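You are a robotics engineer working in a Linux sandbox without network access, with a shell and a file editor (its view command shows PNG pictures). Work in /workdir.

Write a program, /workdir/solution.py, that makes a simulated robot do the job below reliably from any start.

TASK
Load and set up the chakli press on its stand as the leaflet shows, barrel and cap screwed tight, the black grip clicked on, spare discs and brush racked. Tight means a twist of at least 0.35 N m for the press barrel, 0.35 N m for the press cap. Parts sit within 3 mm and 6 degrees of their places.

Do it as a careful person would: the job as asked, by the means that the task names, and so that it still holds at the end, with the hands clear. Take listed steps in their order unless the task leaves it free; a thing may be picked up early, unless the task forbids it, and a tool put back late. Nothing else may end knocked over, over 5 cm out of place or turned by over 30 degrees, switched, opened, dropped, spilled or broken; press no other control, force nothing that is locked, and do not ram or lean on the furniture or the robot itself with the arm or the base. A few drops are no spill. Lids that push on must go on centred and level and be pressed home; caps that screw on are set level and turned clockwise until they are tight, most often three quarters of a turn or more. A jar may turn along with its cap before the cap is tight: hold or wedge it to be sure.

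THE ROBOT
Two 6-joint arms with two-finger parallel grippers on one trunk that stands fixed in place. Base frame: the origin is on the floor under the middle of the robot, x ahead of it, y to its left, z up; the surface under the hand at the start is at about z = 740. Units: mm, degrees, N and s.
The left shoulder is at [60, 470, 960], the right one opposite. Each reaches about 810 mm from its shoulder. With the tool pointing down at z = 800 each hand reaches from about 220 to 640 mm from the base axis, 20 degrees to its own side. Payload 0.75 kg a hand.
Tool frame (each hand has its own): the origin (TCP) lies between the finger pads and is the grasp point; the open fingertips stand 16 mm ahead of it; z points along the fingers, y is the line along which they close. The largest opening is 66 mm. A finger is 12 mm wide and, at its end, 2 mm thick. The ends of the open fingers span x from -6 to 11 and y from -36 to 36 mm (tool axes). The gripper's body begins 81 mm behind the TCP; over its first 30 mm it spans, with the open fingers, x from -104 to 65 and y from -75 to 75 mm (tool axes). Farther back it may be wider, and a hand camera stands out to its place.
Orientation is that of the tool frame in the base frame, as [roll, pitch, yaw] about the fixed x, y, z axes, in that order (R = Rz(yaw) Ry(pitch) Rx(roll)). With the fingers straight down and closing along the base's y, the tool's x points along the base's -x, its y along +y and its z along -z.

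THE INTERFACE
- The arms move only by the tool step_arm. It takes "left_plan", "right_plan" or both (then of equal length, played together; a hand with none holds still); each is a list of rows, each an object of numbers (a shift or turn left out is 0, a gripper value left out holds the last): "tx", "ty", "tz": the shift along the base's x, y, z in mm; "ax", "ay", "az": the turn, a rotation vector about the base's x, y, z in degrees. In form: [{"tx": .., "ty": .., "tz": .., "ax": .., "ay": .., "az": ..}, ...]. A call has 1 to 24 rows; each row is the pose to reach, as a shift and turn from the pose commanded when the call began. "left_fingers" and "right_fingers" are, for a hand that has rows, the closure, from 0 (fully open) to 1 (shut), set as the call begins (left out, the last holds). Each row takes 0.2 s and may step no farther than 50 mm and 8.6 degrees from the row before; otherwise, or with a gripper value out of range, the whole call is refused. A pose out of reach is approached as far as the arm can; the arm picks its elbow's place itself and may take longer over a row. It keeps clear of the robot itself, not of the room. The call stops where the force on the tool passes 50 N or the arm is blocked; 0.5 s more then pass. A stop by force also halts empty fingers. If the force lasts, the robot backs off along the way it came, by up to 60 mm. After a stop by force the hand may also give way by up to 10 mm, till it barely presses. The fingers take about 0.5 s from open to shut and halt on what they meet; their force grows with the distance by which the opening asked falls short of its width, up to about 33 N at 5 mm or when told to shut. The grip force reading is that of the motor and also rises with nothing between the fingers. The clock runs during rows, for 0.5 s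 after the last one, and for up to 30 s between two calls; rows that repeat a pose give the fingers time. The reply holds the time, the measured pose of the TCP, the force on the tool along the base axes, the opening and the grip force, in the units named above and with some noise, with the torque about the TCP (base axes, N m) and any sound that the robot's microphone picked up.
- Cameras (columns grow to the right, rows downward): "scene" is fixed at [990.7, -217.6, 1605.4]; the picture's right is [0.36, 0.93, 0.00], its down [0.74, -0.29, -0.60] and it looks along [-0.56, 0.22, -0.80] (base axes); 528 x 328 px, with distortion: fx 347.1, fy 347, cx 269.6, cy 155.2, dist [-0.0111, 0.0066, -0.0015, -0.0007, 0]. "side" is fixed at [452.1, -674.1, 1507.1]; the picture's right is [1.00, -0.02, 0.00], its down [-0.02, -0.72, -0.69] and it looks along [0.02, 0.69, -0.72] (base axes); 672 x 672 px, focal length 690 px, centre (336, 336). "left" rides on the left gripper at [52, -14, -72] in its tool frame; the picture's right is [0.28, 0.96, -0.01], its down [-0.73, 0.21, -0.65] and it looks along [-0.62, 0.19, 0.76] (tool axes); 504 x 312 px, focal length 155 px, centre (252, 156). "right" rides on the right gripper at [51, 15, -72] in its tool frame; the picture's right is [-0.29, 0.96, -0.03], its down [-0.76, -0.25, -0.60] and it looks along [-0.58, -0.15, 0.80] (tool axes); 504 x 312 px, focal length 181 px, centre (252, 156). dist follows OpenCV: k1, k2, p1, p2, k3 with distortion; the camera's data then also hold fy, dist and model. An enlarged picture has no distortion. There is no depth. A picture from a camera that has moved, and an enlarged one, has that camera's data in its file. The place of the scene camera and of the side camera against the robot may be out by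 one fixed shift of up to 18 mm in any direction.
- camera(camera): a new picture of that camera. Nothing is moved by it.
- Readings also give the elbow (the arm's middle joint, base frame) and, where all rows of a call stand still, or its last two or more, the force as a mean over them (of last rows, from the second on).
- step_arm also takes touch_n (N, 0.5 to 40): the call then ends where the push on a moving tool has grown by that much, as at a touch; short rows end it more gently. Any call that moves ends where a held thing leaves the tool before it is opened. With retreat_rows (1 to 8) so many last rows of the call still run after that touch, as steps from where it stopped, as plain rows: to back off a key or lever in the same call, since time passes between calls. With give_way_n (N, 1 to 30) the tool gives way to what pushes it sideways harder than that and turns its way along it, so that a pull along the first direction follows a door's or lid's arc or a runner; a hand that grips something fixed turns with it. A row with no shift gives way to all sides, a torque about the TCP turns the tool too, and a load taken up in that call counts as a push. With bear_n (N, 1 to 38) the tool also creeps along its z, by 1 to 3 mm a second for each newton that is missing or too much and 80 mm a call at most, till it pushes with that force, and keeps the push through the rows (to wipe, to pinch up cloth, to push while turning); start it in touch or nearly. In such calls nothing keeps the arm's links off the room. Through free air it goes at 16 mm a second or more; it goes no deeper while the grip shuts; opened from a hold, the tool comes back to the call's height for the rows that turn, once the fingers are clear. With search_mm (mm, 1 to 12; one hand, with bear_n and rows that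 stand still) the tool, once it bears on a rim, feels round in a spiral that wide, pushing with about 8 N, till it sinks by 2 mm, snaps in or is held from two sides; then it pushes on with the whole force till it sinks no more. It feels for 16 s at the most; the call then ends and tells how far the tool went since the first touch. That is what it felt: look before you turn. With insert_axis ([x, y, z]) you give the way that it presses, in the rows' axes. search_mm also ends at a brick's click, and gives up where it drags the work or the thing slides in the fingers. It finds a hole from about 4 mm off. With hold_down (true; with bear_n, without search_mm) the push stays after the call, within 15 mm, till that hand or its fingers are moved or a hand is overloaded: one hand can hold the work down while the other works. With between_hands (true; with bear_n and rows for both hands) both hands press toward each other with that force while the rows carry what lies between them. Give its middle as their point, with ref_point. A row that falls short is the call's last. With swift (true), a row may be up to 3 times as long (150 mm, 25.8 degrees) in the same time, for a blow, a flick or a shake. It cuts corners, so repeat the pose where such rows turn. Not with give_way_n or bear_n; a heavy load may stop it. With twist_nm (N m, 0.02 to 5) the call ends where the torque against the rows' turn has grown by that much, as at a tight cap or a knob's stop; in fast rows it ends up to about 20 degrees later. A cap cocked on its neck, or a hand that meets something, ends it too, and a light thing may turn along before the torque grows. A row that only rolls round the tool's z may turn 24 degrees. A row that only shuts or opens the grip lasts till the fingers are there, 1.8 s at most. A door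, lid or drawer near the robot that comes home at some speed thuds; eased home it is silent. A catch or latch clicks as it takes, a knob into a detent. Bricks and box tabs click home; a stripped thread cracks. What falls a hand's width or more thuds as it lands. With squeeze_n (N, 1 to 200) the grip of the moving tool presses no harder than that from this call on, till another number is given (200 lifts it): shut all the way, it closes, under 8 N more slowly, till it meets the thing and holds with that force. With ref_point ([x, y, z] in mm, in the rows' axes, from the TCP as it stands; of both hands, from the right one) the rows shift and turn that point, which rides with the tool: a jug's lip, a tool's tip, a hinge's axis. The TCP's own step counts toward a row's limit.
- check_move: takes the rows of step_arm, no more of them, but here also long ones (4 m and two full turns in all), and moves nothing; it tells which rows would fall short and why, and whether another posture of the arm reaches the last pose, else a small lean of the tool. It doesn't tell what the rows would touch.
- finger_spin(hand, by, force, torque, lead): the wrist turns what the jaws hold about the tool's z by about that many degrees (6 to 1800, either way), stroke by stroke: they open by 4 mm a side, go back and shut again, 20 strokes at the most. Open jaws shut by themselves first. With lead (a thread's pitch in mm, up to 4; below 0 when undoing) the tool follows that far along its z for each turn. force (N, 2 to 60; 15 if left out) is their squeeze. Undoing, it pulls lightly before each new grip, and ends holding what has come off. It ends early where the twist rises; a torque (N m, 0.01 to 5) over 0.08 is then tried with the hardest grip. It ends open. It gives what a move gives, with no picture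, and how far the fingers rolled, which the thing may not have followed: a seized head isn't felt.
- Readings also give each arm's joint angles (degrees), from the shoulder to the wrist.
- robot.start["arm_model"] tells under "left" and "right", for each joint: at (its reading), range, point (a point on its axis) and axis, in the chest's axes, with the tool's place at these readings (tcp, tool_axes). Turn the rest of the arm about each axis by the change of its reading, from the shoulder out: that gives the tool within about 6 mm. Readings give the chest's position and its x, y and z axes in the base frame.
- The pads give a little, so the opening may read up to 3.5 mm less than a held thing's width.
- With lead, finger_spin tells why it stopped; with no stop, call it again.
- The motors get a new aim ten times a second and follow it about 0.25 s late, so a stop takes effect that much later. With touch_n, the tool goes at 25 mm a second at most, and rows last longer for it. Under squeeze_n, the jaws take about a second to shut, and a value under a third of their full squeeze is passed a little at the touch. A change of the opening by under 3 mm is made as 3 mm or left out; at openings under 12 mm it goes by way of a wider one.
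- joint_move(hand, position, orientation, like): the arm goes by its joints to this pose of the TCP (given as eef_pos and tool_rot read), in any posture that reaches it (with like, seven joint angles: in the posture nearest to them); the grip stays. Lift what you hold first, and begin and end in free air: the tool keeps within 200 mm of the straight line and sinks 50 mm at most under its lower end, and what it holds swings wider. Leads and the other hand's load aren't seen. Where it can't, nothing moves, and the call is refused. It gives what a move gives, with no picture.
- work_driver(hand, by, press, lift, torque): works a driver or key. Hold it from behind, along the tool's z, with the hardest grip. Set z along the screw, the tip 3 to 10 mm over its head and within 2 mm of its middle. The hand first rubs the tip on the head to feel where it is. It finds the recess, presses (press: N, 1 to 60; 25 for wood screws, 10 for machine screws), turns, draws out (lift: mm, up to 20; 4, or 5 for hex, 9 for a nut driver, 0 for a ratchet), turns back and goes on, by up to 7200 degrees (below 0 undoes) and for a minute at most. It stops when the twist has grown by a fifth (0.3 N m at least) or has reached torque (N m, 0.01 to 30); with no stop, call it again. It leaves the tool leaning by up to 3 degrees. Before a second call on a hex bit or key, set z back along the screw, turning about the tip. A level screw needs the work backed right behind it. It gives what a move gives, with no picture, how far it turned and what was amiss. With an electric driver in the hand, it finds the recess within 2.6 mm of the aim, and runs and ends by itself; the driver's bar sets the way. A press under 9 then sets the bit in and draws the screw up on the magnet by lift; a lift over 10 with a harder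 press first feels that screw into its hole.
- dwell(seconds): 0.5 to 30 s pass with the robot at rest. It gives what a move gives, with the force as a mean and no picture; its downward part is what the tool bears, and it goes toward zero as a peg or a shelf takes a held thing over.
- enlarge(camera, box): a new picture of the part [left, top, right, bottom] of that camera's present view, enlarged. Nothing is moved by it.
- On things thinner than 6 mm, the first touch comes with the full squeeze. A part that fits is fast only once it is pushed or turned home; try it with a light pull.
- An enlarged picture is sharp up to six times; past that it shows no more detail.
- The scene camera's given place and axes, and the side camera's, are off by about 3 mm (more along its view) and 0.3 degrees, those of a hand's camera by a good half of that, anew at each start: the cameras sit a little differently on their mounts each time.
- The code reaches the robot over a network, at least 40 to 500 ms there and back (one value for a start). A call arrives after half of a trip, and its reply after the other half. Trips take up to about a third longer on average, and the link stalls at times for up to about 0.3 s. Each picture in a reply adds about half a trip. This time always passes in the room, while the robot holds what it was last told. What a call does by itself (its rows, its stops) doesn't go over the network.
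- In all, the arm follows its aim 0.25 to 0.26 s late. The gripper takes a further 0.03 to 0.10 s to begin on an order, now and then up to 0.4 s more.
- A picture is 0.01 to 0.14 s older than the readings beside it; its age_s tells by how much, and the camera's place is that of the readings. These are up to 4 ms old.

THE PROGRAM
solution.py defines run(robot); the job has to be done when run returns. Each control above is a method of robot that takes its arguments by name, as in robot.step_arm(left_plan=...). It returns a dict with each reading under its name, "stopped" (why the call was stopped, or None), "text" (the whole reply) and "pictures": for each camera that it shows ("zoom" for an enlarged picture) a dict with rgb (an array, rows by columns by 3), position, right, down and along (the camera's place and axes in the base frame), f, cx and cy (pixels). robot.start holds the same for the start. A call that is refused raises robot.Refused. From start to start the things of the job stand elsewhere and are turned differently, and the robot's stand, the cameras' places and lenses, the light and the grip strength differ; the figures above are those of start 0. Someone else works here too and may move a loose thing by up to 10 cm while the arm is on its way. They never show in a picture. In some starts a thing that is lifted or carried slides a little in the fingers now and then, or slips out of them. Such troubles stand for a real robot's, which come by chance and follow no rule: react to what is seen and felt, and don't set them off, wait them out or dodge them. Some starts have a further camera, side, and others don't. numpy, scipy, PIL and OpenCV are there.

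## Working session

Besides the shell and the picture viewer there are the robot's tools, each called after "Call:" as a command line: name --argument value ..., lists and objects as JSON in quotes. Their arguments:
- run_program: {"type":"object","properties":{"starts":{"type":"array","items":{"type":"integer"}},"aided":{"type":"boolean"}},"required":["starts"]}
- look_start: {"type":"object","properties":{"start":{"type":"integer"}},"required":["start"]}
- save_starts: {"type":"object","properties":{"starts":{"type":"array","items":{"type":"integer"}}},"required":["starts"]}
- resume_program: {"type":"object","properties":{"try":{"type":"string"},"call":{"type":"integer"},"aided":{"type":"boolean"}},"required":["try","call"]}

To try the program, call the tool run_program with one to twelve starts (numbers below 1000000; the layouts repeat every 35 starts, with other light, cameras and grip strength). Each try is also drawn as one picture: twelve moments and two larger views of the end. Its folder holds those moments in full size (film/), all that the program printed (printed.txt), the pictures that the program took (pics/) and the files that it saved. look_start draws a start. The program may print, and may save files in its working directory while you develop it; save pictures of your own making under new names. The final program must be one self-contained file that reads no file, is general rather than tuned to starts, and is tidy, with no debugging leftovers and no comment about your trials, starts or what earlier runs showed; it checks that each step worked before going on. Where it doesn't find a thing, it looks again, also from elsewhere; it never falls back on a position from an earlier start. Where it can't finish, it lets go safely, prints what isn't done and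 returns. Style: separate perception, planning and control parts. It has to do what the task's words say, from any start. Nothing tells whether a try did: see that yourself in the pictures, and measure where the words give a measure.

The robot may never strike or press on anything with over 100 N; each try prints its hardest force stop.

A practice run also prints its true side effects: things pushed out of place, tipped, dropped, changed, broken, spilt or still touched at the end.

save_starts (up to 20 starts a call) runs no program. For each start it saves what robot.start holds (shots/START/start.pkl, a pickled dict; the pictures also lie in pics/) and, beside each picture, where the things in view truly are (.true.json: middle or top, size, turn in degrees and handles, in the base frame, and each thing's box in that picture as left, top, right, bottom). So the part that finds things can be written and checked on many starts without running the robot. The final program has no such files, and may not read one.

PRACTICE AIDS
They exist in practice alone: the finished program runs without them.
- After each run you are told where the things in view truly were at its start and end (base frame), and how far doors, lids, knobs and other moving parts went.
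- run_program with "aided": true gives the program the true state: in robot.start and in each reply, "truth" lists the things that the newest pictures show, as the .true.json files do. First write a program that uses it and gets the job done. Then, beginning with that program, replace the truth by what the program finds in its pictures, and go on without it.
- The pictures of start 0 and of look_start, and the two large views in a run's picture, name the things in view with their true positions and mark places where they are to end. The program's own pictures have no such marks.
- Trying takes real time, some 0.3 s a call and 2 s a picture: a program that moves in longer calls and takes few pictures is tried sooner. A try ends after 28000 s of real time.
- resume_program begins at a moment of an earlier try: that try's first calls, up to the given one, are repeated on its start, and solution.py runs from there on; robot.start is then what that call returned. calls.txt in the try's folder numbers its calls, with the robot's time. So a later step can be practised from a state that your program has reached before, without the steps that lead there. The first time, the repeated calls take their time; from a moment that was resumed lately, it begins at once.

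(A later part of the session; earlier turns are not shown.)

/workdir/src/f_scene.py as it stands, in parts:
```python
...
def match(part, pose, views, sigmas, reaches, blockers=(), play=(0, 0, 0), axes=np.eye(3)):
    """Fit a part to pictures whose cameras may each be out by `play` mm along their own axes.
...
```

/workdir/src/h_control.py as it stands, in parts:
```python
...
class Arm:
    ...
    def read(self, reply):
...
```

```bash
cd /workdir && cat > exp/hg.py <<'E'
import re,glob,collections
rows=[]
for r in sorted(glob.glob('runs/04[3-9]_*')+glob.glob('runs/05*')+glob.glob('runs/06*')):
    try: L=open(r+'/log.txt').read().split('\n')
    except: continue
    g0=None
    for l in L:
        m=re.match(r'\[(\d+).*closed (.*) gap ([\d.]+) of ([\d.]+)',l)
        if m: g0=float(m[3]); w=float(m[4])
        m=re.match(r'\[(\d+).*?held ([a-z ]+) ([-\d.]+) (\d+) ([\d.]+) (.*)',l)
        if m and g0 is not None: rows.append((m[2],r[5:],int(m[1]),float(m[3]),int(m[4]),g0,float(m[5]),w,m[6]))
import numpy as np
for k in sorted({r[0] for r in rows}):
    R=[r for r in rows if r[0]==k]
    print(k,len(R),'score pct',np.percentile([r[3] for r in R],[0,2,10,50]).round(2),'dgap',np.percentile([r[6]-r[5] for r in R],[0,2,50,98,100]).round(1),'gap-w',np.percentile([r[5]-r[7] for r in R],[0,2,50,98,100]).round(1))
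    for r in R:
        if r[3]<0.47 or abs(r[6]-r[5])>1: print('    ',r[1:])
E
python exp/hg.py; sed -n 1,242p src/a_head.py | grep -n "Hold\|BY_" ; grep -n "Hold\|BY_" src/b_models.py
```

```text
barrel 98 score pct [0.59 0.64 0.7  0.73] dgap [-0.4 -0.3  0.   0.   0.1] gap-w [-1.3 -1.2 -0.7 -0.3 -0.2]
black grip 91 score pct [0.65 0.66 0.7  0.76] dgap [-0.2 -0.   0.   0.   0. ] gap-w [-2.1 -2.1 -1.7 -1.2 -1.1]
brush 90 score pct [0.34 0.42 0.53 0.7 ] dgap [-0.2 -0.1  0.   0.3  0.3] gap-w [-1.7 -1.7 -1.5 -1.1 -1. ]
     ('043_start146', 901, 0.39, 102, 12.5, 12.5, 14.14, '[-11.2    0.1  -11.55] [  0.59 -23.71   0.43]')
     ('054_start202', 815, 0.43, 242, 11.8, 11.8, 13.15, '[-2.91 -0.1  -5.35] [-0.4   9.7  -0.08]')
     ('054_start202', 817, 0.34, 200, 11.8, 11.8, 13.15, '[-0.05  0.41  0.89] [ 0.65 -0.42  0.07]')
     ('054_start202', 824, 0.45, 97, 11.8, 11.8, 13.15, '[4.36 0.02 7.01] [ 0.26 -9.68  0.05]')
     ('054_start204', 828, 0.45, 77, 11.9, 11.9, 13.23, '[0.18 0.09 0.42] [ 0.11 -0.1   0.05]')
     ('054_start210', 910, 0.44, 100, 12.6, 12.6, 14.13, '[-0.66  0.03 -0.29] [-0.01  0.19 -0.  ]')
     ('057_start228', 1000, 0.43, 115, 13.0, 13.0, 14.54, '[21.61  0.18 -2.41] [ 0.56 22.7   0.21]')
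cap 104 score pct [0.63 0.66 0.7  0.74] dgap [-0.2  0.   0.   0.   0.1] gap-w [-1.2 -1.1 -0.9 -0.5 -0.4]
dough 79 score pct [0.64 0.66 0.71 0.76] dgap [-0.4 -0.3  0.   0.6  0.9] gap-w [-6.7 -6.3 -5.1 -3.4 -3.3]
plunger 80 score pct [0.2  0.47 0.6  0.67] dgap [-3.3 -1.4  0.   0.   0.3] gap-w [-1.5 -1.5 -1.2 -1.  -0.9]
     ('043_start141', 570, 0.2, 280, 9.3, 6.0, 10.28, '[ -1.32   0.08 -13.15] [-0.77 36.17  0.53]')
     ('057_start225', 643, 0.38, 317, 9.2, 6.2, 10.27, '[8.36 0.33 3.04] [-1.4  13.28  1.13]')
ring 166 score pct [0.7  0.73 0.78 0.82] dgap [-0.2 -0.2  0.   0.   0. ] gap-w [-1.  -0.9 -0.7 -0.4 -0.3]
spare disc 545 score pct [0.53 0.63 0.7  0.8 ] dgap [-0.4 -0.1  0.   0.   0. ] gap-w [-1.6 -1.4 -1.2 -1.  -0.7]
star disc 84 score pct [0.71 0.78 0.81 0.86] dgap [0. 0. 0. 0. 0.] gap-w [-2.1 -2.  -1.5 -1.3 -1.2]
wing grip 83 score pct [0.49 0.52 0.54 0.61] dgap [0. 0. 0. 0. 0.] gap-w [-1.5 -1.5 -1.2 -0.7 -0.6]
108:class Hold:
130:    """Holds at one spot, leaning either way about the line along which the fingers close."""
131:    return [Hold(np.array(spot, float), across, carry(turn(across * lean), toward), width, depth,
137:    """Holds for a thin part that lies flat, with the lowest corners of the fingertips at a spot of its underside."""
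147:    """Holds for the stand, with the fingers spread in its pocket."""
166:BY_FACES = holds((13, 0, 1.2), 2.4, 8, [0], [Z], -X)
167:BY_RIM = holds((0, 0, 1.2), 45, 2.5, SLIGHT)
168:BY_RIM_ON_EDGE = holds((0, 0, 1.2), 45, 1.5, STEEP, cost=8)
170:BY_PIN = holds((0, 0, 80), 6.9, 4.5, (0, 10, 20))     # the fingertips can bear on the shoulder of the plunger's rod
171:BY_EITHER_END = holds((0, 0, 72), 14, 4, ALL_ROUND[:7], cost=4) + holds((0, 0, 10), 9.8, 3, ALL_ROUND[1:6], cost=4)
176:            BY_FACES + BY_RIM_ON_EDGE + OFF_THE_TABLE, holder=(34, 15))
180:            BY_RIM + BY_RIM_ON_EDGE + OFF_THE_TABLE, holder=(14, 6))
193:             holds((0, 0, 72), 14, 8, SLIGHT) + holds((0, 0, 42), 9.8, 3, STEEP) + BY_EITHER_END,
206:BY_NECK, BY_SKIRT = holds((-2, 0, 73.5), 47.5, 0, (0, 10, 20)), holds((-2, 0, 4.5), 56, 0, (0, 10, 20))
207:BARREL_HOME, BARREL_AGAIN = Tightening(BY_NECK, 0.9, 14, 28), Tightening(BY_NECK, 0.85, 14, 8)
208:CAP_HOME = Tightening(BY_SKIRT, 0.65, 7, 5)     # less than the barrel's twist, which would turn with the wing grip
209:BY_WINGS_RING = holds((-2, 0, 3), 60, 4, (0, 10, 20))
```

```bash
cd /workdir && cat src/b_models.py
```

```text
# ============================================================================ models of the things

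# Sizes are those of a press of scale 1; the scale of the press at hand is measured.
STAND_HALF = np.array([100.0, 75.0])
STAND_HEIGHT = 26.0                     # the stand's own frame has its origin in the middle of its top
POCKET = np.array([0.0, -30.0, -7.0])   # middle of the six-sided pocket's floor
POCKET_APOTHEM = 29.6
SOCKET = np.array([80.0, -52.0, 0.0])
SOCKET_HEIGHT = 19.7
SLOTS = [np.array([28.0 * (i - 2.5), 46.0, 0.0]) for i in range(6)]
BOARD_HEIGHT = 12.0
RING_HEIGHT, ROD_WIDTH, CAP_HEIGHT, GRIP_HEIGHT = 17.8, 9.9, 28.0, 27.0
TIP = 16.0                              # how far the fingertips stand ahead of the TCP
WIDEST = 66.0


def hexagon(apothem, z, centre=(0, 0)):
    return polygon(apothem / np.cos(np.pi / 6), z, 6, 30, centre)


def stand_shape():
    (x, y), middle = STAND_HALF, POCKET[:2]
    floor, rim, above = (hexagon(POCKET_APOTHEM, z, middle) for z in (POCKET[2], 0, 5))
    shape = Shape(4).prism(rectangle(-x, x, -y, y, -23.3), 23.3, Hull(floor, above)).loop(rim, dark=True).loop(floor)
    for x, y, _ in SLOTS:
        shape.loop(rectangle(x - 1.75, x + 1.75, y - 22, y + 22, 0), dark=True)
    return shape.lathe([(9.5, 0), (9.5, SOCKET_HEIGHT)], 5.5, SOCKET[:2]).circle(6.8, SOCKET_HEIGHT, SOCKET[:2])


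def disc_shape():
    return Shape(2).lathe([(22.5, 0), (22.5, 2.4)])


def star_shape():
    return disc_shape().loop(np.stack([polygon(7.9, 2.4, 6), polygon(3.3, 2.4, 6, 30)], axis=1).reshape(-1, 3))


def ring_shape():
    shape = Shape().prism(hexagon(29, 0), RING_HEIGHT, drilling(24.1, -1, 18))
    shape.solids.append((Hull(polygon(28, 0), polygon(28, 5.6)), drilling(18.8, -1, 18)))
    return shape.circle(24.1, RING_HEIGHT).circle(24.1, 5.6).circle(18.8, 5.6).circle(18.8, 0)


def barrel_shape():
    shape = Shape().circle(21.8, 0).circle(21.8, 88)
    for radius, z0, z1 in ((23.75, 0, 66), (28, 66, 70), (23.75, 70, 88)):
        shape.lathe([(radius, z0), (radius, z1)], 21.8)
    return shape


def dough_shape():
    return Shape().lathe([(15, 0), (18, 3), (18, 55.2), (15, 58.2)])


def plunger_shape():
    shape = Shape().lathe([(19.4, 0), (19.85, 10.8)]).lathe([(4.95, 10.8), (4.95, 74.2)])
    return shape.lathe([(3.45, 74.2), (3.45, 85.1), (2, 88.1)])


def wing_shape():
    shape = Shape().lathe([(30, 0.7), (30, 5.3)], 24.8).circle(24.8, 0.7).circle(24.8, 5.3)
    for side in (1, -1):
        low, high = (rectangle(side * 28.8, side * 61.3, -8.3, 8.3, z) for z in (0.7, 5.3))
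        for corners in (low, high):
            for a, b in zip(corners, corners[1:]):
                shape.line(a, b)
        shape.solids.append((Hull(low, high), None))
    return shape


def cap_shape():
    shape = Shape().lathe([(28, 0), (28, 15.5), (27, 19.8), (9.95, 20.8)], 6.2)
    return shape.lathe([(9.95, 20.8), (9.95, 28)], 6.2).circle(6.2, 28).circle(5.6, 16.7).circle(24.1, 0)


def grip_shape():
    shape = Shape().lathe([(13.8, 0), (19.3, 6.2), (20.9, 16.1), (18.96, 23.4)]).circle(4.6, 0)
    shape.creases = shape.creases[shape.creases[:, 2] != 6.2]   # the wall is rounded there
    shape.solids.append((Hull(polygon(18.5, 23.4), polygon(5, GRIP_HEIGHT)), None))
    return shape


def brush_shape():
    return Shape().lathe([(4.9, 0), (4.9, 60.3)]).lathe([(5.7, 60.3), (7, 62.7), (7, 80), (4.8, 85)])


@functools.lru_cache(maxsize=32)
def fingers_shape(gap):
    """Both fingers in the tool's frame: the edges that stand out against the room, and what they hide."""
    shape = Shape(1.5)
    for side in (1, -1):
        def at(*points):
            return (np.array(points, float) + [0, gap / 2, 0]) * [1, side, 1]
        front, outer, back, heel, knee, inside = at((9.05, -0.27, TIP), (9.05, 0.95, TIP), (-0.55, -0.27, TIP),
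                                                    (-23.7, 5.9, -50), (19.4, 23, -35), (2, 10, -30))
        for a, b in ((outer, (outer + 2 * knee) / 3), (front, back), (back, heel)):
            shape.line(a, b, unit(inside - a))
        bulge = [(17.4 + 11.3 * c, y, -49.3 + 11.3 * s) for c, s, _ in polygon(1, 0, 12) for y in (5, 25)]
        carriage = [(x, y, z) for x in (-24, 23) for y in (5, 28) for z in (-53, -95)]
        wedge = [front, outer, back, heel, knee, *at((19.4, 4, -35), (-23.7, 24, -50))]
        shape.solids += [(Hull(wedge), None), (Hull(at(*bulge, (-10, 5, -58))), None), (Hull(at(*carriage)), None)]
    return shape


@dataclass
class Hold:
    """A way to take a part: a spot between the pads, the line along which they close, and the way that they point."""
    spot: np.ndarray
    across: np.ndarray
    toward: np.ndarray
    width: float
    depth: float    # how far the fingertips reach past the spot
    cost: float
    inside: bool = False        # whether the fingers spread inside a hollow
    grounded: bool = False      # whether the fingertips have to touch what lies under the spot

    @property
    def flat(self):
        """Whether it takes a thin part by its faces, which then lie true on the pads but may slide along them."""
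        return self.width < 6

    def tool(self, scale):
        """The tool's pose in the part's frame."""
        return frame(self.spot * scale, self.across, self.toward) @ shift([-4, 0, self.depth - TIP])


def holds(spot, width, depth, leans, acrosses=(Y,), toward=-Z, cost=0.0, **manner):
    """Holds at one spot, leaning either way about the line along which the fingers close."""
    return [Hold(np.array(spot, float), across, carry(turn(across * lean), toward), width, depth,
                 cost + (lean / 50) ** 2, **manner)
            for across in acrosses for lean in sorted({*leans, *(-a for a in leans)})]


def low_holds(spot, width, leans, acrosses=(Y,)):
    """Holds for a thin part that lies flat, with the lowest corners of the fingertips at a spot of its underside."""
    return [replace(hold, spot=hold.spot + Z * 0.2 + 4.8 * unit(Z - hold.toward[2] * hold.toward))
            for hold in holds(spot, width, 0, leans, acrosses, cost=4, grounded=True)]


def level(*headings):
    return [turn(Z * a)[:3, 0] for a in headings]


def in_pocket(leans, cost=0.0):
    """Holds for the stand, with the fingers spread in its pocket."""
    return holds([*POCKET[:2], 0], 53.8, 6.5, leans, level(*range(30, 360, 60)), cost=cost, inside=True, grounded=True)


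@dataclass(eq=False)
class Kind:
    name: str
    shape: Shape
    period: int         # the least turn about its axis that leaves it the same; 0 if it is round
    reversible: bool
    rests: list         # how it may lie: (tilt of its axis, height of what it lies on)
    holds: list
    soft: bool = False
    holder: tuple = (0, 0)      # radius and height of the room taken by what it is first found on
    ragged: float = 0.0         # the share of its outline that is too rough to match in a close picture


SLIGHT, WIDE, STEEP = (0, 8, 16, 24, 32, 40), range(0, 91, 10), range(50, 91, 10)
ALL_ROUND = range(52, 173, 12)      # the leans for a part that has fallen over
BY_FACES = holds((13, 0, 1.2), 2.4, 8, [0], [Z], -X)
BY_RIM = holds((0, 0, 1.2), 45, 2.5, SLIGHT)
BY_RIM_ON_EDGE = holds((0, 0, 1.2), 45, 1.5, STEEP, cost=8)
OFF_THE_TABLE = low_holds((0, 0, 0), 45, (0, 36, 42, 48))
BY_PIN = holds((0, 0, 80), 6.9, 4.5, (0, 10, 20))     # the fingertips can bear on the shoulder of the plunger's rod
BY_EITHER_END = holds((0, 0, 72), 14, 4, ALL_ROUND[:7], cost=4) + holds((0, 0, 10), 9.8, 3, ALL_ROUND[1:6], cost=4)
BESIDE_WINGS = level(50, 70, 90, 110, 130)

STAND = Kind("stand", stand_shape(), 360, False, [], in_pocket(SLIGHT[:4]) + in_pocket(SLIGHT[4:], cost=8))
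DISC = Kind("spare disc", disc_shape(), 0, True, [(90, 0), (0, 0)],
            BY_FACES + BY_RIM_ON_EDGE + OFF_THE_TABLE, holder=(34, 15))
RING = Kind("ring", ring_shape(), 60, False, [(0, 0), (90, 0)],
            holds((0, 0, 14), 58, 4, SLIGHT, [X]) + holds((0, 0, 9), 58, 3, ALL_ROUND, [X], cost=4))
STAR = Kind("star disc", star_shape(), 0, True, [(0, 9), (0, 0)],
            BY_RIM + BY_RIM_ON_EDGE + OFF_THE_TABLE, holder=(14, 6))
BARREL = Kind("barrel", barrel_shape(), 0, False, [(86, 0), (0, 0)],
              holds((0, 0, 81), 47.5, 7, SLIGHT[:4]) + holds((0, 0, 34), 47.5, 10, range(50, 131, 10)))
DOUGH = Kind("dough", dough_shape(), 0, True, [(0, 0), (90, 0)], holds((0, 0, 48), 36, 6, WIDE), soft=True)
PLUNGER = Kind("plunger", plunger_shape(), 0, False, [(0, 0), (102, 0)],
               holds((0, 0, 62), ROD_WIDTH, 9, SLIGHT) + holds((0, 0, 42), ROD_WIDTH, 5, STEEP))
WING = Kind("wing grip", wing_shape(), 180, True, [(0, 8), (0, 0)],
            holds((0, 0, 3), 60, 5, SLIGHT, BESIDE_WINGS) + low_holds((0, 0, 0), 60, SLIGHT, BESIDE_WINGS), holder=(62, 3))
CAP = Kind("cap", cap_shape(), 0, False, [(0, 0), (90, 0)],
           holds((0, 0, 10), 56, 6, SLIGHT) + holds((0, 0, 10), 56, 4, ALL_ROUND, cost=4))
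GRIP = Kind("black grip", grip_shape(), 0, False, [(0, 0), (81, 0)],
            holds((0, 0, 16), 42, 8, SLIGHT) + holds((0, 0, 16), 42, 6, ALL_ROUND, cost=4))
BRUSH = Kind("brush", brush_shape(), 0, False, [(0, 0), (88, 0)],
             holds((0, 0, 72), 14, 8, SLIGHT) + holds((0, 0, 42), 9.8, 3, STEEP) + BY_EITHER_END,
             holder=(32, 21), ragged=0.1)


@dataclass
class Tightening:
    """How a thread is done up: the holds, the twist (N m), the push (N) that keeps the stand from turning along."""
    holds: list
    twist: float
    push: float
    beats: int      # how long the twist is kept up, since a thread that meets its seat goes on yielding


BY_NECK, BY_SKIRT = holds((-2, 0, 73.5), 47.5, 0, (0, 10, 20)), holds((-2, 0, 4.5), 56, 0, (0, 10, 20))
BARREL_HOME, BARREL_AGAIN = Tightening(BY_NECK, 0.9, 14, 28), Tightening(BY_NECK, 0.85, 14, 8)
CAP_HOME = Tightening(BY_SKIRT, 0.65, 7, 5)     # less than the barrel's twist, which would turn with the wing grip
BY_WINGS_RING = holds((-2, 0, 3), 60, 4, (0, 10, 20))
LEAD = 2.0
```

```bash
cd /workdir && cat src/h_control.py src/i_looking.py; ./lg 043_start141 562 640 | grep -v "see stand"
```

```text
# ============================================================================ control

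ROW_TIME = 0.2
ROW_KEYS = ("tx", "ty", "tz", "ax", "ay", "az")
STIFFNESS = np.array([1.2, 4.5, 4.5, 1.3, 4.5, 0.17])   # N m for each degree that a joint trails its command


class Mishap(Exception):
    """Something went otherwise than planned; the step can be tried again."""


class Stuck(Exception):
    """The job cannot go on."""


class Lag:
    """Learns how far each joint stays behind its command: by its load and by the way that it last turned."""

    def __init__(self):
        # per joint: constant, times load, times direction, times direction and load
        self.terms = np.array([[0, 0, 0.12, 0], [0, -0.13, 0.28, 0.056], [0, -0.10, 0, 0.07],
                               [0, -0.8, 0, 0], [0, -0.55, 0.11, 0], [0, 0, 0.08, 0]], float)
        self.spread = np.array([np.diag([0.08, s, 0.08, s]) ** 2 for s in (0, 0.02, 0.02, 0.3, 0.2, 0.3)])

    @staticmethod
    def features(load, direction):
        return np.stack([np.ones_like(load), load, direction, direction * np.abs(load)], axis=-1)

    def predict(self, load, direction):
        return (self.features(load, direction) * self.terms).sum(axis=-1)

    def learn(self, load, direction, lag, joints):
        for j in joints:
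            f = self.features(load, direction)[j]
            self.spread[j] += np.diag([0.004, 0, 0.004, 0]) ** 2
            gain = self.spread[j] @ f / (f @ self.spread[j] @ f + 0.22 ** 2)
            self.terms[j] += gain * (lag[j] - f @ self.terms[j])
            self.spread[j] -= np.outer(gain, f @ self.spread[j])


class Arm:
    """One arm with its gripper and camera. Postures and poses are the true ones, as far as calibration knows."""

    def __init__(self, robot, name):
        self.robot, self.name = robot, name
        self.chain = Chain(robot.start["arm_model"][name], robot.start[f"{name}_eef_pos"])
        self.side = np.sign(self.chain.shoulder[1])
        self.offsets = np.zeros(6)
        self.read(robot.start)
        self.lens = View(robot.start["pictures"][name])
        self.mount = inverse(self.pose) @ self.lens.pose
        self.command = self.measured
        self.command_known = False
        self.direction = np.zeros(6)
        self.lag = Lag()
        self.snapped = False            # whether a snap has been heard since this was last cleared
        self.load = self.hold = None    # the part in the hand, and how it was taken
        self.grasp = None               # the tool's pose in that part's frame

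    def read(self, reply):
        def value(key):
            return np.array(reply[f"{self.name}_{key}"], float)
        q = value("joint angles")[JOINTS] * self.chain.signs
        roll, pitch, yaw = value("tool_rot")
        pose = shift(value("eef_pos")) @ turn(Z * yaw) @ turn(Y * pitch) @ turn(X * roll)
        miss = np.r_[difference(pose, self.chain.pose(q)), np.zeros(6)]
        weights = np.repeat([0.4, 1, 1], [3, 3, 6])
        slopes = np.r_[self.chain.jacobian(q), np.eye(6)] * weights[:, None]
        self.measured = q + np.linalg.lstsq(slopes, miss * weights, rcond=None)[0]
        self.gap, self.force, self.torque = float(value("finger_gap")), value("ft_force"), value("ft_torque")

    @property
    def q(self):
        return self.measured + self.offsets

    @property
    def pose(self):
        return self.chain.pose(self.q)

    def call(self, control, **arguments):
        try:
            reply = getattr(self.robot, control)(**arguments)
        except self.robot.Refused as refusal:
            raise Mishap(f"the {self.name} arm refused a move: {refusal}") from None
        self.read(reply)
        self.snapped |= "snap" in reply["text"].partition("heard")[2]
        return reply

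    def send(self, commands, **options):
        """Run one row for each commanded posture."""
        for batch in np.array_split(commands, -(-len(commands) // 24)):
            start = self.chain.pose(self.command)
            rows = [dict(zip(ROW_KEYS, difference(pose, start).round(3).tolist())) for pose in self.chain.pose(batch)]
            reply = self.call("step_arm", **{f"{self.name}_plan": rows}, **options)
            self.command = batch[-1]
            if reply["stopped"]:
                self.forget_command()
                if "twist_nm" not in options:
                    raise Mishap(f"the {self.name} arm was stopped: {reply['stopped']}")
                break
        return reply

    def forget_command(self):
        """After the robot has set the command by itself, take it to be where the arm rests."""
        self.direction = np.zeros(6)
        self.command = self.commands_for(self.q, self.direction)
        self.command_known = False

    def commands_for(self, postures, directions):
        return postures - self.offsets + self.lag.predict(self.chain.weight_torques(postures), directions)

    def follow(self, path, speed, rest=1, learn=True, force=None, **options):
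        """Move through postures that lie close together, easing in and out, perhaps exerting a force."""
        before = self.q
        postures = timed(self.chain, np.vstack([before, path]), speed)
        directions = []
        for step in np.diff(np.vstack([before, postures]), axis=0):
            self.direction = np.where(np.abs(step) > 0.04 / len(postures), np.sign(step), self.direction)
            directions.append(self.direction)
        commands = self.commands_for(postures, np.array(directions))
        if force is not None:
            commands, learn = commands + self.chain.torques(postures[-1], force) / STIFFNESS, False
        reply = self.send(short_steps(self.chain, [self.command, *commands, *[commands[-1]] * rest]), **options)
        note("lag", self.name, self.q, self.direction, self.command - self.measured, postures[-1], self.q - before, speed, self.command_known and learn)  # DEV
        if np.abs(self.q - postures[-1]).max() > 3.5:
            self.command_known = False
        if learn and self.command_known:
            moved = np.flatnonzero((self.q - before) * self.direction > 0.08)
            self.lag.learn(self.chain.weight_torques(self.q), self.direction, self.command - self.measured, moved)
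        return reply

    def jump(self, q):
        """Go to a posture in free air by the joints, which also tells where the command stands."""
        self.direction = np.sign(q - self.q)
        command = self.commands_for(q, self.direction)
        m = self.chain.pose(command)
        angles = np.degrees([np.arctan2(m[2, 1], m[2, 2]), -np.arcsin(m[2, 0]), np.arctan2(m[1, 0], m[0, 0])])
        like = np.insert(command * self.chain.signs, 2, 0)
        reply = self.call("joint_move", hand=self.name, position=m[:3, 3].tolist(), orientation=angles.tolist(),
                          like=like.tolist())
        self.command, self.command_known = command, not reply["stopped"]

    def line_to(self, pose, speed, **options):
        return self.follow(straight(self.chain, self.pose, pose), speed, **options)

    def exert(self, pose, push=0.0, twist=0.0):
        """Push down (N) and twist clockwise (N m) on what keeps the tool at a pose; with neither, relax there."""
        q, self.direction = self.chain.solve(pose), np.zeros(6)
        command = self.commands_for(q, self.direction) + self.chain.torques(q, -Z * push, -Z * twist) / STIFFNESS
        return self.send(short_steps(self.chain, [self.command, (self.command + command) / 2, command]))

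    def roll(self, angle):
        """Turn the wrist's command alone, slowly."""
        return self.send(self.command + np.outer(np.linspace(0, angle, 2 + int(abs(angle))), np.eye(6)[5]))

    def look(self, points=None, margin=0):
        """A picture by the hand's camera, enlarged to what lies within a margin (mm) of some points."""
        camera, size = self.pose @ self.mount, self.lens.size
        middle, half = size / 2, size / 2
        if points is not None:
            seen = carry(inverse(camera), np.reshape(points, (-1, 3)))
            pixels = self.lens.project(np.r_[seen + (X + Y) * margin, seen - (X + Y) * margin]).clip(0, size)
            half = size / 2 * max((np.ptp(pixels, axis=0) / size).max(), 1 / 5)
            middle = np.clip((pixels.min(axis=0) + pixels.max(axis=0)) / 2, half, size - half)
        box = np.r_[middle - half, middle + half].round().astype(int).tolist()
        view = View(self.robot.enlarge(camera=self.name, box=box)["pictures"]["zoom"])
        view.joints = self.measured
        if self.load:
            self.load.pose = self.pose @ inverse(self.grasp)
        return self.seat(view, self.pose)

    def seat(self, view, tool):
        """Give a picture the pose of this arm's camera for a pose of the tool, with all that the hand hides."""
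        view.pose = tool @ self.mount
        view.blockers = [(fingers_shape(round(self.gap)), inverse(self.mount), 1.0)]
        if self.load:
            view.blockers.append((self.load.shape, inverse(self.grasp @ self.mount), 1.0))
        return view

    def set_gap(self, gap, rows=2, **options):
        closure = float(np.clip(1 - gap / WIDEST, 0, 1))
        return self.send(np.tile(self.command, (rows, 1)), **{f"{self.name}_fingers": closure}, **options)

    def widen(self, gap):
        """Open the fingers in the least steps that they make, so that they strike nothing hard."""
        for step in np.linspace(self.gap, gap, max(1, int((gap - self.gap) / 3.2)) + 1)[1:]:
            self.set_gap(step, rows=2)


def straight(chain, start, end):
    """Postures along the straight way between two poses."""
    six = difference(end, start)
    count = int(max(length(six[:3]) / 8, length(six[3:]) / 4)) + 1
    return chain.solve(chain.within_reach([nudged(start, six * (i + 1) / count) for i in range(count)], 18))


def row_lengths(chain, postures, longest, widest):
    """The steps between postures, counted in rows of the given length (mm) and turn (degrees)."""
    poses = chain.pose(postures)
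    steps = np.array([difference(b, a) for a, b in zip(poses, poses[1:])])
    return np.maximum(np.linalg.norm(steps[:, :3], axis=1) / longest, np.linalg.norm(steps[:, 3:], axis=1) / widest)


def timed(chain, path, speed):
    """One posture for each row along a path, at this speed (mm/s) between a slow start and a slow end."""
    lengths = row_lengths(chain, path, speed * ROW_TIME, min(7.0, speed / 8))
    marks = np.r_[0, np.cumsum(np.maximum(lengths, np.abs(np.diff(path, axis=0)).max(axis=1) / 10) + 1e-9)]
    rows = np.arange(int(marks[-1] + min(2.2, 2.5 * marks[-1])) + 1)
    pace = np.minimum(1, np.minimum((rows + 1) / 2, (rows[::-1] + 0.5) / 3.2))
    return np.array([np.interp(np.cumsum(pace) / pace.sum() * marks[-1], marks, joint) for joint in path.T]).T


def short_steps(chain, commands):
    """The commands after the first, with more put in where a row would step too far."""
    commands = np.array(commands)
    counts = row_lengths(chain, commands, 48, 8.3).astype(int) + 1
    return np.vstack([np.linspace(a, b, n + 1)[1:] for a, b, n in zip(commands, commands[1:], counts)])


# ============================================================================ control: moving and looking

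class Scout:
    """Moves the hands through free air and keeps the scene up to date with their cameras."""

    def __init__(self, robot):
        self.arms = [Arm(robot, name) for name in ("left", "right")]
        self.scene = self.planner = self.active = None

    def travel(self, arm, goal, speed=200):
        """Bring a tool to a pose, with the other arm out of the way."""
        if self.active is not arm:
            self.park()
            arm.jump(arm.chain.solve(parking(arm)))     # a stop of either arm resets the commands of both
            self.active = arm
        path = np.linspace(arm.q, arm.chain.solve(goal), 20)
        if self.planner:
            rise, path = self.planner.route(arm, goal)
            if len(rise) > 1:
                arm.follow(rise, speed, rest=0)     # in a call of its own, or the soft joints would cut the corner
        arm.follow(path, speed)
        if not arm.command_known or length((arm.pose - goal)[:3, 3]) > 9:
            say("resync", arm.command_known, difference(arm.pose, goal))  # DEV
            arm.jump(path[-1])

    def park(self):
        if self.active:
            arm = self.active
            self.travel(arm, parking(arm))
            if arm.load:
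                arm.load.pose = arm.pose @ inverse(arm.grasp)
            self.active = None

    def view_from(self, arm, pose, points=None, margin=0):
        self.travel(arm, pose)
        return arm.look(points, margin)

    def get_bearings(self):
        """Calibrate both arms on the stand, then find everything else."""
        for arm in self.arms:
            arm.jump(arm.chain.solve(parking(arm)))
        for _ in range(3):
            calibration = Calibration(self.arms)
            if all(self.calibrate(arm, calibration) for arm in self.arms):
                break
        else:
            raise Stuck("the stand was not found")
        note("cal", calibration.stand, calibration.scale, {a.name: (a.offsets, a.mount) for a in self.arms})  # DEV
        views = self.survey()
        self.scene = Scene(calibration.stand, calibration.scale)
        self.scene.chart(views)
        self.planner = Planner(self.scene, self.arms)
        note("survey", None)  # DEV
        if not self.recognise(views, anyhow=False):
            self.find_missing()
        self.scene.note_holders()
        note("scene", self.scene.boards, self.scene.edge, [p.pose for p in self.scene.parts])  # DEV

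    def calibrate(self, arm, calibration):
        def add_view(point, distance, yaw, lean, margin):
            pose = viewpoint(arm, point, distance, yaw, lean)
            if pose is not None:
                calibration.add_stand(arm, self.view_from(arm, pose, point, margin))

        self.travel(arm, shift([480, arm.side * 400, 930]) @ DOWN)
        views = []
        for gap in (20, WIDEST):
            arm.set_gap(gap)
            views.append(arm.look(arm.pose[:3, 3], gap / 2 + 14))
        calibration.add_fingers(arm, views)
        for y, yaw in ((0, 40), (120, 0), (-120, 70)):
            if calibration.stand is None:
                add_view(np.array([460, y, TABLE_ROUGHLY]), 380, yaw * arm.side, 0, 190)
        if calibration.stand is None:
            return False
        for station in ((400, 0, 40), (260, 0, 0), (240, 80, 0), (240, 155, 0), (230, 0, 30), (240, -80, 0), (240, -155, 0)):
            add_view(calibration.stand[:3, 3], *station, 115)
        return calibration.review(arm)

    def survey(self, yaw=0):
        """Pictures of the whole table from above."""
        views = []
        for arm in sorted(self.arms, key=lambda arm: arm is not self.active):
            for y, rows in ((140, (280, 400, 520, 640)), (420, (640, 520, 400, 280))):
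                for x in rows:
                    spot = np.array([x, y * arm.side, TABLE_ROUGHLY + 20])
                    pose = viewpoint(arm, spot, 360, yaw - heading(spot - arm.chain.shoulder))
                    if pose is not None:
                        views.append(self.view_from(arm, pose, spot, 135))
        return views

    def handier(self, point, bonus=0):
        """The empty hand that is nearer to a point, with a bonus (mm) for the one that is at work."""
        return min((arm for arm in self.arms if not arm.load),
                   key=lambda arm: length(point - arm.chain.shoulder) - bonus * (arm is self.active))

    def inspect(self, *parts):
        """See the stand, and parts on it from two sides or four. Tells whether they all show about where they should."""
        for afresh in (False, True):
            options = [(*self.planner.vantages(arm, parts[0], afresh), arm) for arm in self.arms]
            _, poses, arm = min(options, key=lambda option: option[0] - 12 * ((option[2] is self.active) != afresh))
            views = []
            for pose in poses:
                self.travel(arm, pose)
                if not views and not self.check_stand(arm):
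                    raise Mishap("the stand has moved")
                views.append([arm.look(np.vstack(part.solids()), 8) for part in parts])
            finds = [self.scene.refine(part, own, tips=(5, 10, 22)) for part, own in zip(parts, zip(*views))]
            if finds and all(found.good for found in finds):
                for part, found in zip(parts, finds):
                    part.pose = found.pose
                return True
        return False

    def views_of(self, point, distance, stations, margin):
        """Pictures of a point from several (yaw, lean)."""
        arm = self.handier(point, 120)
        poses = [viewpoint(arm, point, distance, *station) for station in stations]
        return [self.view_from(arm, pose, point, margin) for pose in poses if pose is not None]

    def recognise(self, views, anyhow, **area):
        """Find missing parts in pictures, and in the close ones of doubtful finds. Tells whether none is missing now."""
        scene = self.scene
        for leeway in range(2 + anyhow):
            offers = scene.offers(views, leeway, **area)
            for _ in range(3):
                doubtful = [part for part, found in scene.adopt(offers) if anyhow or found.evidence < 9]
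                close = [view for part in sorted(doubtful, key=lambda part: part.centre[1])
                         for view in self.confirm(part, anyhow)]
                if close:
                    offers += scene.offers(close, 0, **area)
        return not scene.missing()

    def confirm(self, part, anyhow):
        """Take close pictures of a part that was found from afar; if it does not show in them, it is missing again.

        Any thin line looks like a disc seen edge on, so a disc has to show its face, and more clearly than other parts.
        """
        scene, disc = self.scene, part.kind is DISC
        close = self.views_of(part.centre, 220, [(0, 0, 28 * disc * part.pose[1, 2]), (70, 25)], 60)
        if anyhow:
            scene.reconsider(part, close)
        found = scene.refine(part, close, 8) if close else Match(part.pose)
        found.score += part.kind.ragged
        least = 3 if disc and not anyhow else 1.7
        shows = found.evidence > least and found.shown > 90 * len(close) and scene.plausible(part, found)
        part.pose = part.settled(found.pose) if shows else None
        return close

    def find_missing(self, fell_at=None):
        """Search for the parts whose place is not known: where they fell or their fellows are, then all over."""
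        scene, fell = self.scene, fell_at is not None
        hints = [fell_at] if fell else [part.centre for part in scene.known() if part.kind is scene.missing()[0].kind]
        if hints:
            x, y, _ = np.median(hints, axis=0)
            views = [view for step in ((-70, 0), (0, 70), (70, 0), (0, -70)) for view in
                     self.views_of(np.array([x + step[0], y + step[1], scene.table + 20]), 330, [(0, 0)], 130)]
            if self.recognise(views, anyhow=fell, area=(x - 160, x + 160, y - 160, y + 160)):
                return
        for yaw, anyhow in ((40, fell), (-40, fell), (80, True)):
            if self.recognise(self.survey(yaw), anyhow):
                return
        raise Stuck("not found: " + ", ".join(part.name for part in scene.missing()))

    def refind(self, part, near=None):
        near = part.centre if near is None else near
        part.pose, part.mounted = None, False
        self.find_missing(near)

    def see_stand(self, view, reach):
        """Bring the stand's pose up to date from a picture. Tells whether it showed there."""
        scene = self.scene
        blockers = [(part.shape, part.pose) for part in scene.neighbours(scene.stand)]
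        pose, fit = fit_in_view(view, scene.stand.shape, scene.stand.pose, [reach, reach, 1.5, 0, 0, reach / 2],
                                reach, blockers)
        show("stand", [Contour(view, scene.stand.shape, inverse(view.pose) @ pose, [(s, inverse(view.pose) @ p, .8) for s, p in blockers])], f"{fit.score:.2f}")  # DEV
        say("  see stand", fit.score, fit.counts, fit.unknowns[[0, 1, 2, 5]])  # DEV
        if fit.score < 0.5 or fit.counts[0] < 50:
            return False
        scene.move_stand(pose)
        return True

    def check_stand(self, arm):
        """See the stand from where a hand is, else from farther off. Tells whether it is about where it was."""
        stand, before, here = self.scene.stand, self.scene.stand.pose, arm.pose
        seen = self.see_stand(arm.look(np.vstack(stand.solids())), 8)
        if not seen:
            self.refind_stand()
        stayed = stand.offset(stand.pose, before)[0] < 10
        if stayed and not seen:
            self.travel(arm, here, 120)
        return stayed

    def refind_stand(self):
        """Find the stand from afar. Its outline is the same both ways round, so it is taken to have turned the least."""
        scene, before = self.scene, self.scene.stand.pose
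        for station in ((0, 0), (70, 10), (-70, 10)):
            for view in self.views_of(before[:3, 3], 380, [station], 190):
                if self.see_stand(view, 25):
                    return
                change = inverse(before) @ spot_stand(view, scene.stand.shape)[0]
                scene.move_stand(before @ shift([*change[:2, 3], 0]) @ turn(Z * ((heading(change[:, 0]) + 90) % 180 - 90)))
                if self.see_stand(view, 25):
                    return
                scene.move_stand(before)
        raise Stuck("the stand was not found")
563 see plunger 0.71 522 [0.5 0.0 -0.4] [-0.0 0.6 0.]
563 see plunger 0.73 1050 [-0.4 -0.0 0.4] [0.0 -0.2 0.0]
564 settle [-0.39 -1.3 0.9 -0.0 0.1 -0.0]
566 closed plunger gap 9.3 of 10.28 [-0.6 -0.4 -1.0 0.2 -0.3 0.1]
568 resync True [-0.6 -2.05 14.5 -1.3 -0.8 -0.0]
570 held plunger 0.2 280 6.0 [-1.32 0.0 -13.1] [-0.7 36.1 0.5]
570 MISHAP the plunger is not in the fingers as it was taken
573 down 2 [9.26 -7.2 23.9 -2.8 -2.3 0.3]
574 down 5 [9.04 -7.0 22.8 -2.6 -2.3 0.2]
575 down 8 [8.8 -7.06 21.5 -2.7 -2.0 0.1]
580 STEP plunger 0.78 left [0. 0. 62.] [0.2 0. -0.9] False [51. 37. 81. -5. 44. 15.]
582 see plunger 0.41 522 [-4.2 1.8 -10.3] [2.2 2.1 -0.0]
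590 found plunger [414.64 39.2 787.9] [-0. 0. 1.] 0.7 12.18
594 see plunger 0.73 1020 [0.1 -0.0 -0.3] [0.0 0.0 -0.0]
594 STEP plunger 0.72 left [0. 0. 62.] [0.2 0. -0.9] False [49. 41. 76. 8. 48. -26.]
596 see plunger 0.76 530 [-0.1 -0.0 0.9] [-0.0 0.1 0.0]
598 see plunger 0.73 525 [-0.9 0.9 0.4] [0.0 0.2 0.0]
598 see plunger 0.75 1055 [0.5 -0.5 -0.3] [-0.0 -0.0 0.0]
599 settle [1.43 0.6 0.4 0.0 -0.0 -0.1]
601 closed plunger gap 9.0 of 10.28 [-0.0 0.4 -0.5 -0.2 -0.1 -0.0]
604 held plunger 0.67 452 9.0 [-0.3 0.1 -0.5] [0.2 -0.1 -0.0]
604 lookout [0. 0. 0.]
606 see barrel 0.72 447 [-0.6 -0.7 0.5] [-0. 0. -0.]
607 settle [-1.36 -0.5 -0.7 -0.2 0.3 -0.1]
609 settle [-0.98 -0.1 -0.3 -0.0 0.1 -0.2]
611 settle [0.23 -1.1 0.5 -0.1 0.0 -0.1]
613 settle [-0.31 0.2 3.2 -0.0 -0.2 -0.1]
614 push 0 2.1 [0.15 0.1 32.1 -0.1 -0.2 0.1]
615 push 0.54 2.5 [-0.1 0.3 26.5 0.0 -0.0 0.2]
616 push 0.78 4.9 [0.0 -0.0 23.7 -0.0 -0.1 0.2]
617 push 2.71 4.4 [-0.1 0.1 16.4 -0.0 -0.1 0.2]
618 push 1.92 4.7 [-0.2 -0.0 9.6 0.0 -0.1 0.2]
619 push 1.46 5.2 [-0.0 -0.2 6.2 0.0 -0.1 0.2]
620 push 2.99 3.6 [-0.5 0.1 -1.5 0.2 0.1 0.2]
630 see plunger 0.72 762 [0.5 -0.4 0.7] [-0.4 0.0 0.1]
630 SITS plunger [-0.07 -29.6 59.0] [0.0 -0.2 -0.8] 0.26
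630 STEP wing grip 3.98 left [0. 0. 3.] [-0.2 0.0 -0.9] False [45. 30. 107. -15. 54. -41.]
633 see wing grip 0.74 727 [-0.2 -0. 0.9] [-2.1 -0.6 -0.1]
635 see wing grip 0.72 707 [-0.0 -0.1 -1.1] [-0.4 1.0 -0.0]
635 see wing grip 0.73 1435 [0.0 0.1 0.6] [-0.5 -0.6 0.0]
636 settle [-0.08 -1.5 0.7 0.1 0.0 0.0]
638 settle [0.5 -0.33 0.1 -0.1 -0.1 0.1]
640 closed wing grip gap 61.2 of 62.29 [-0.0 -0.4 0.6 -0.1 0.0 -0.1]
```

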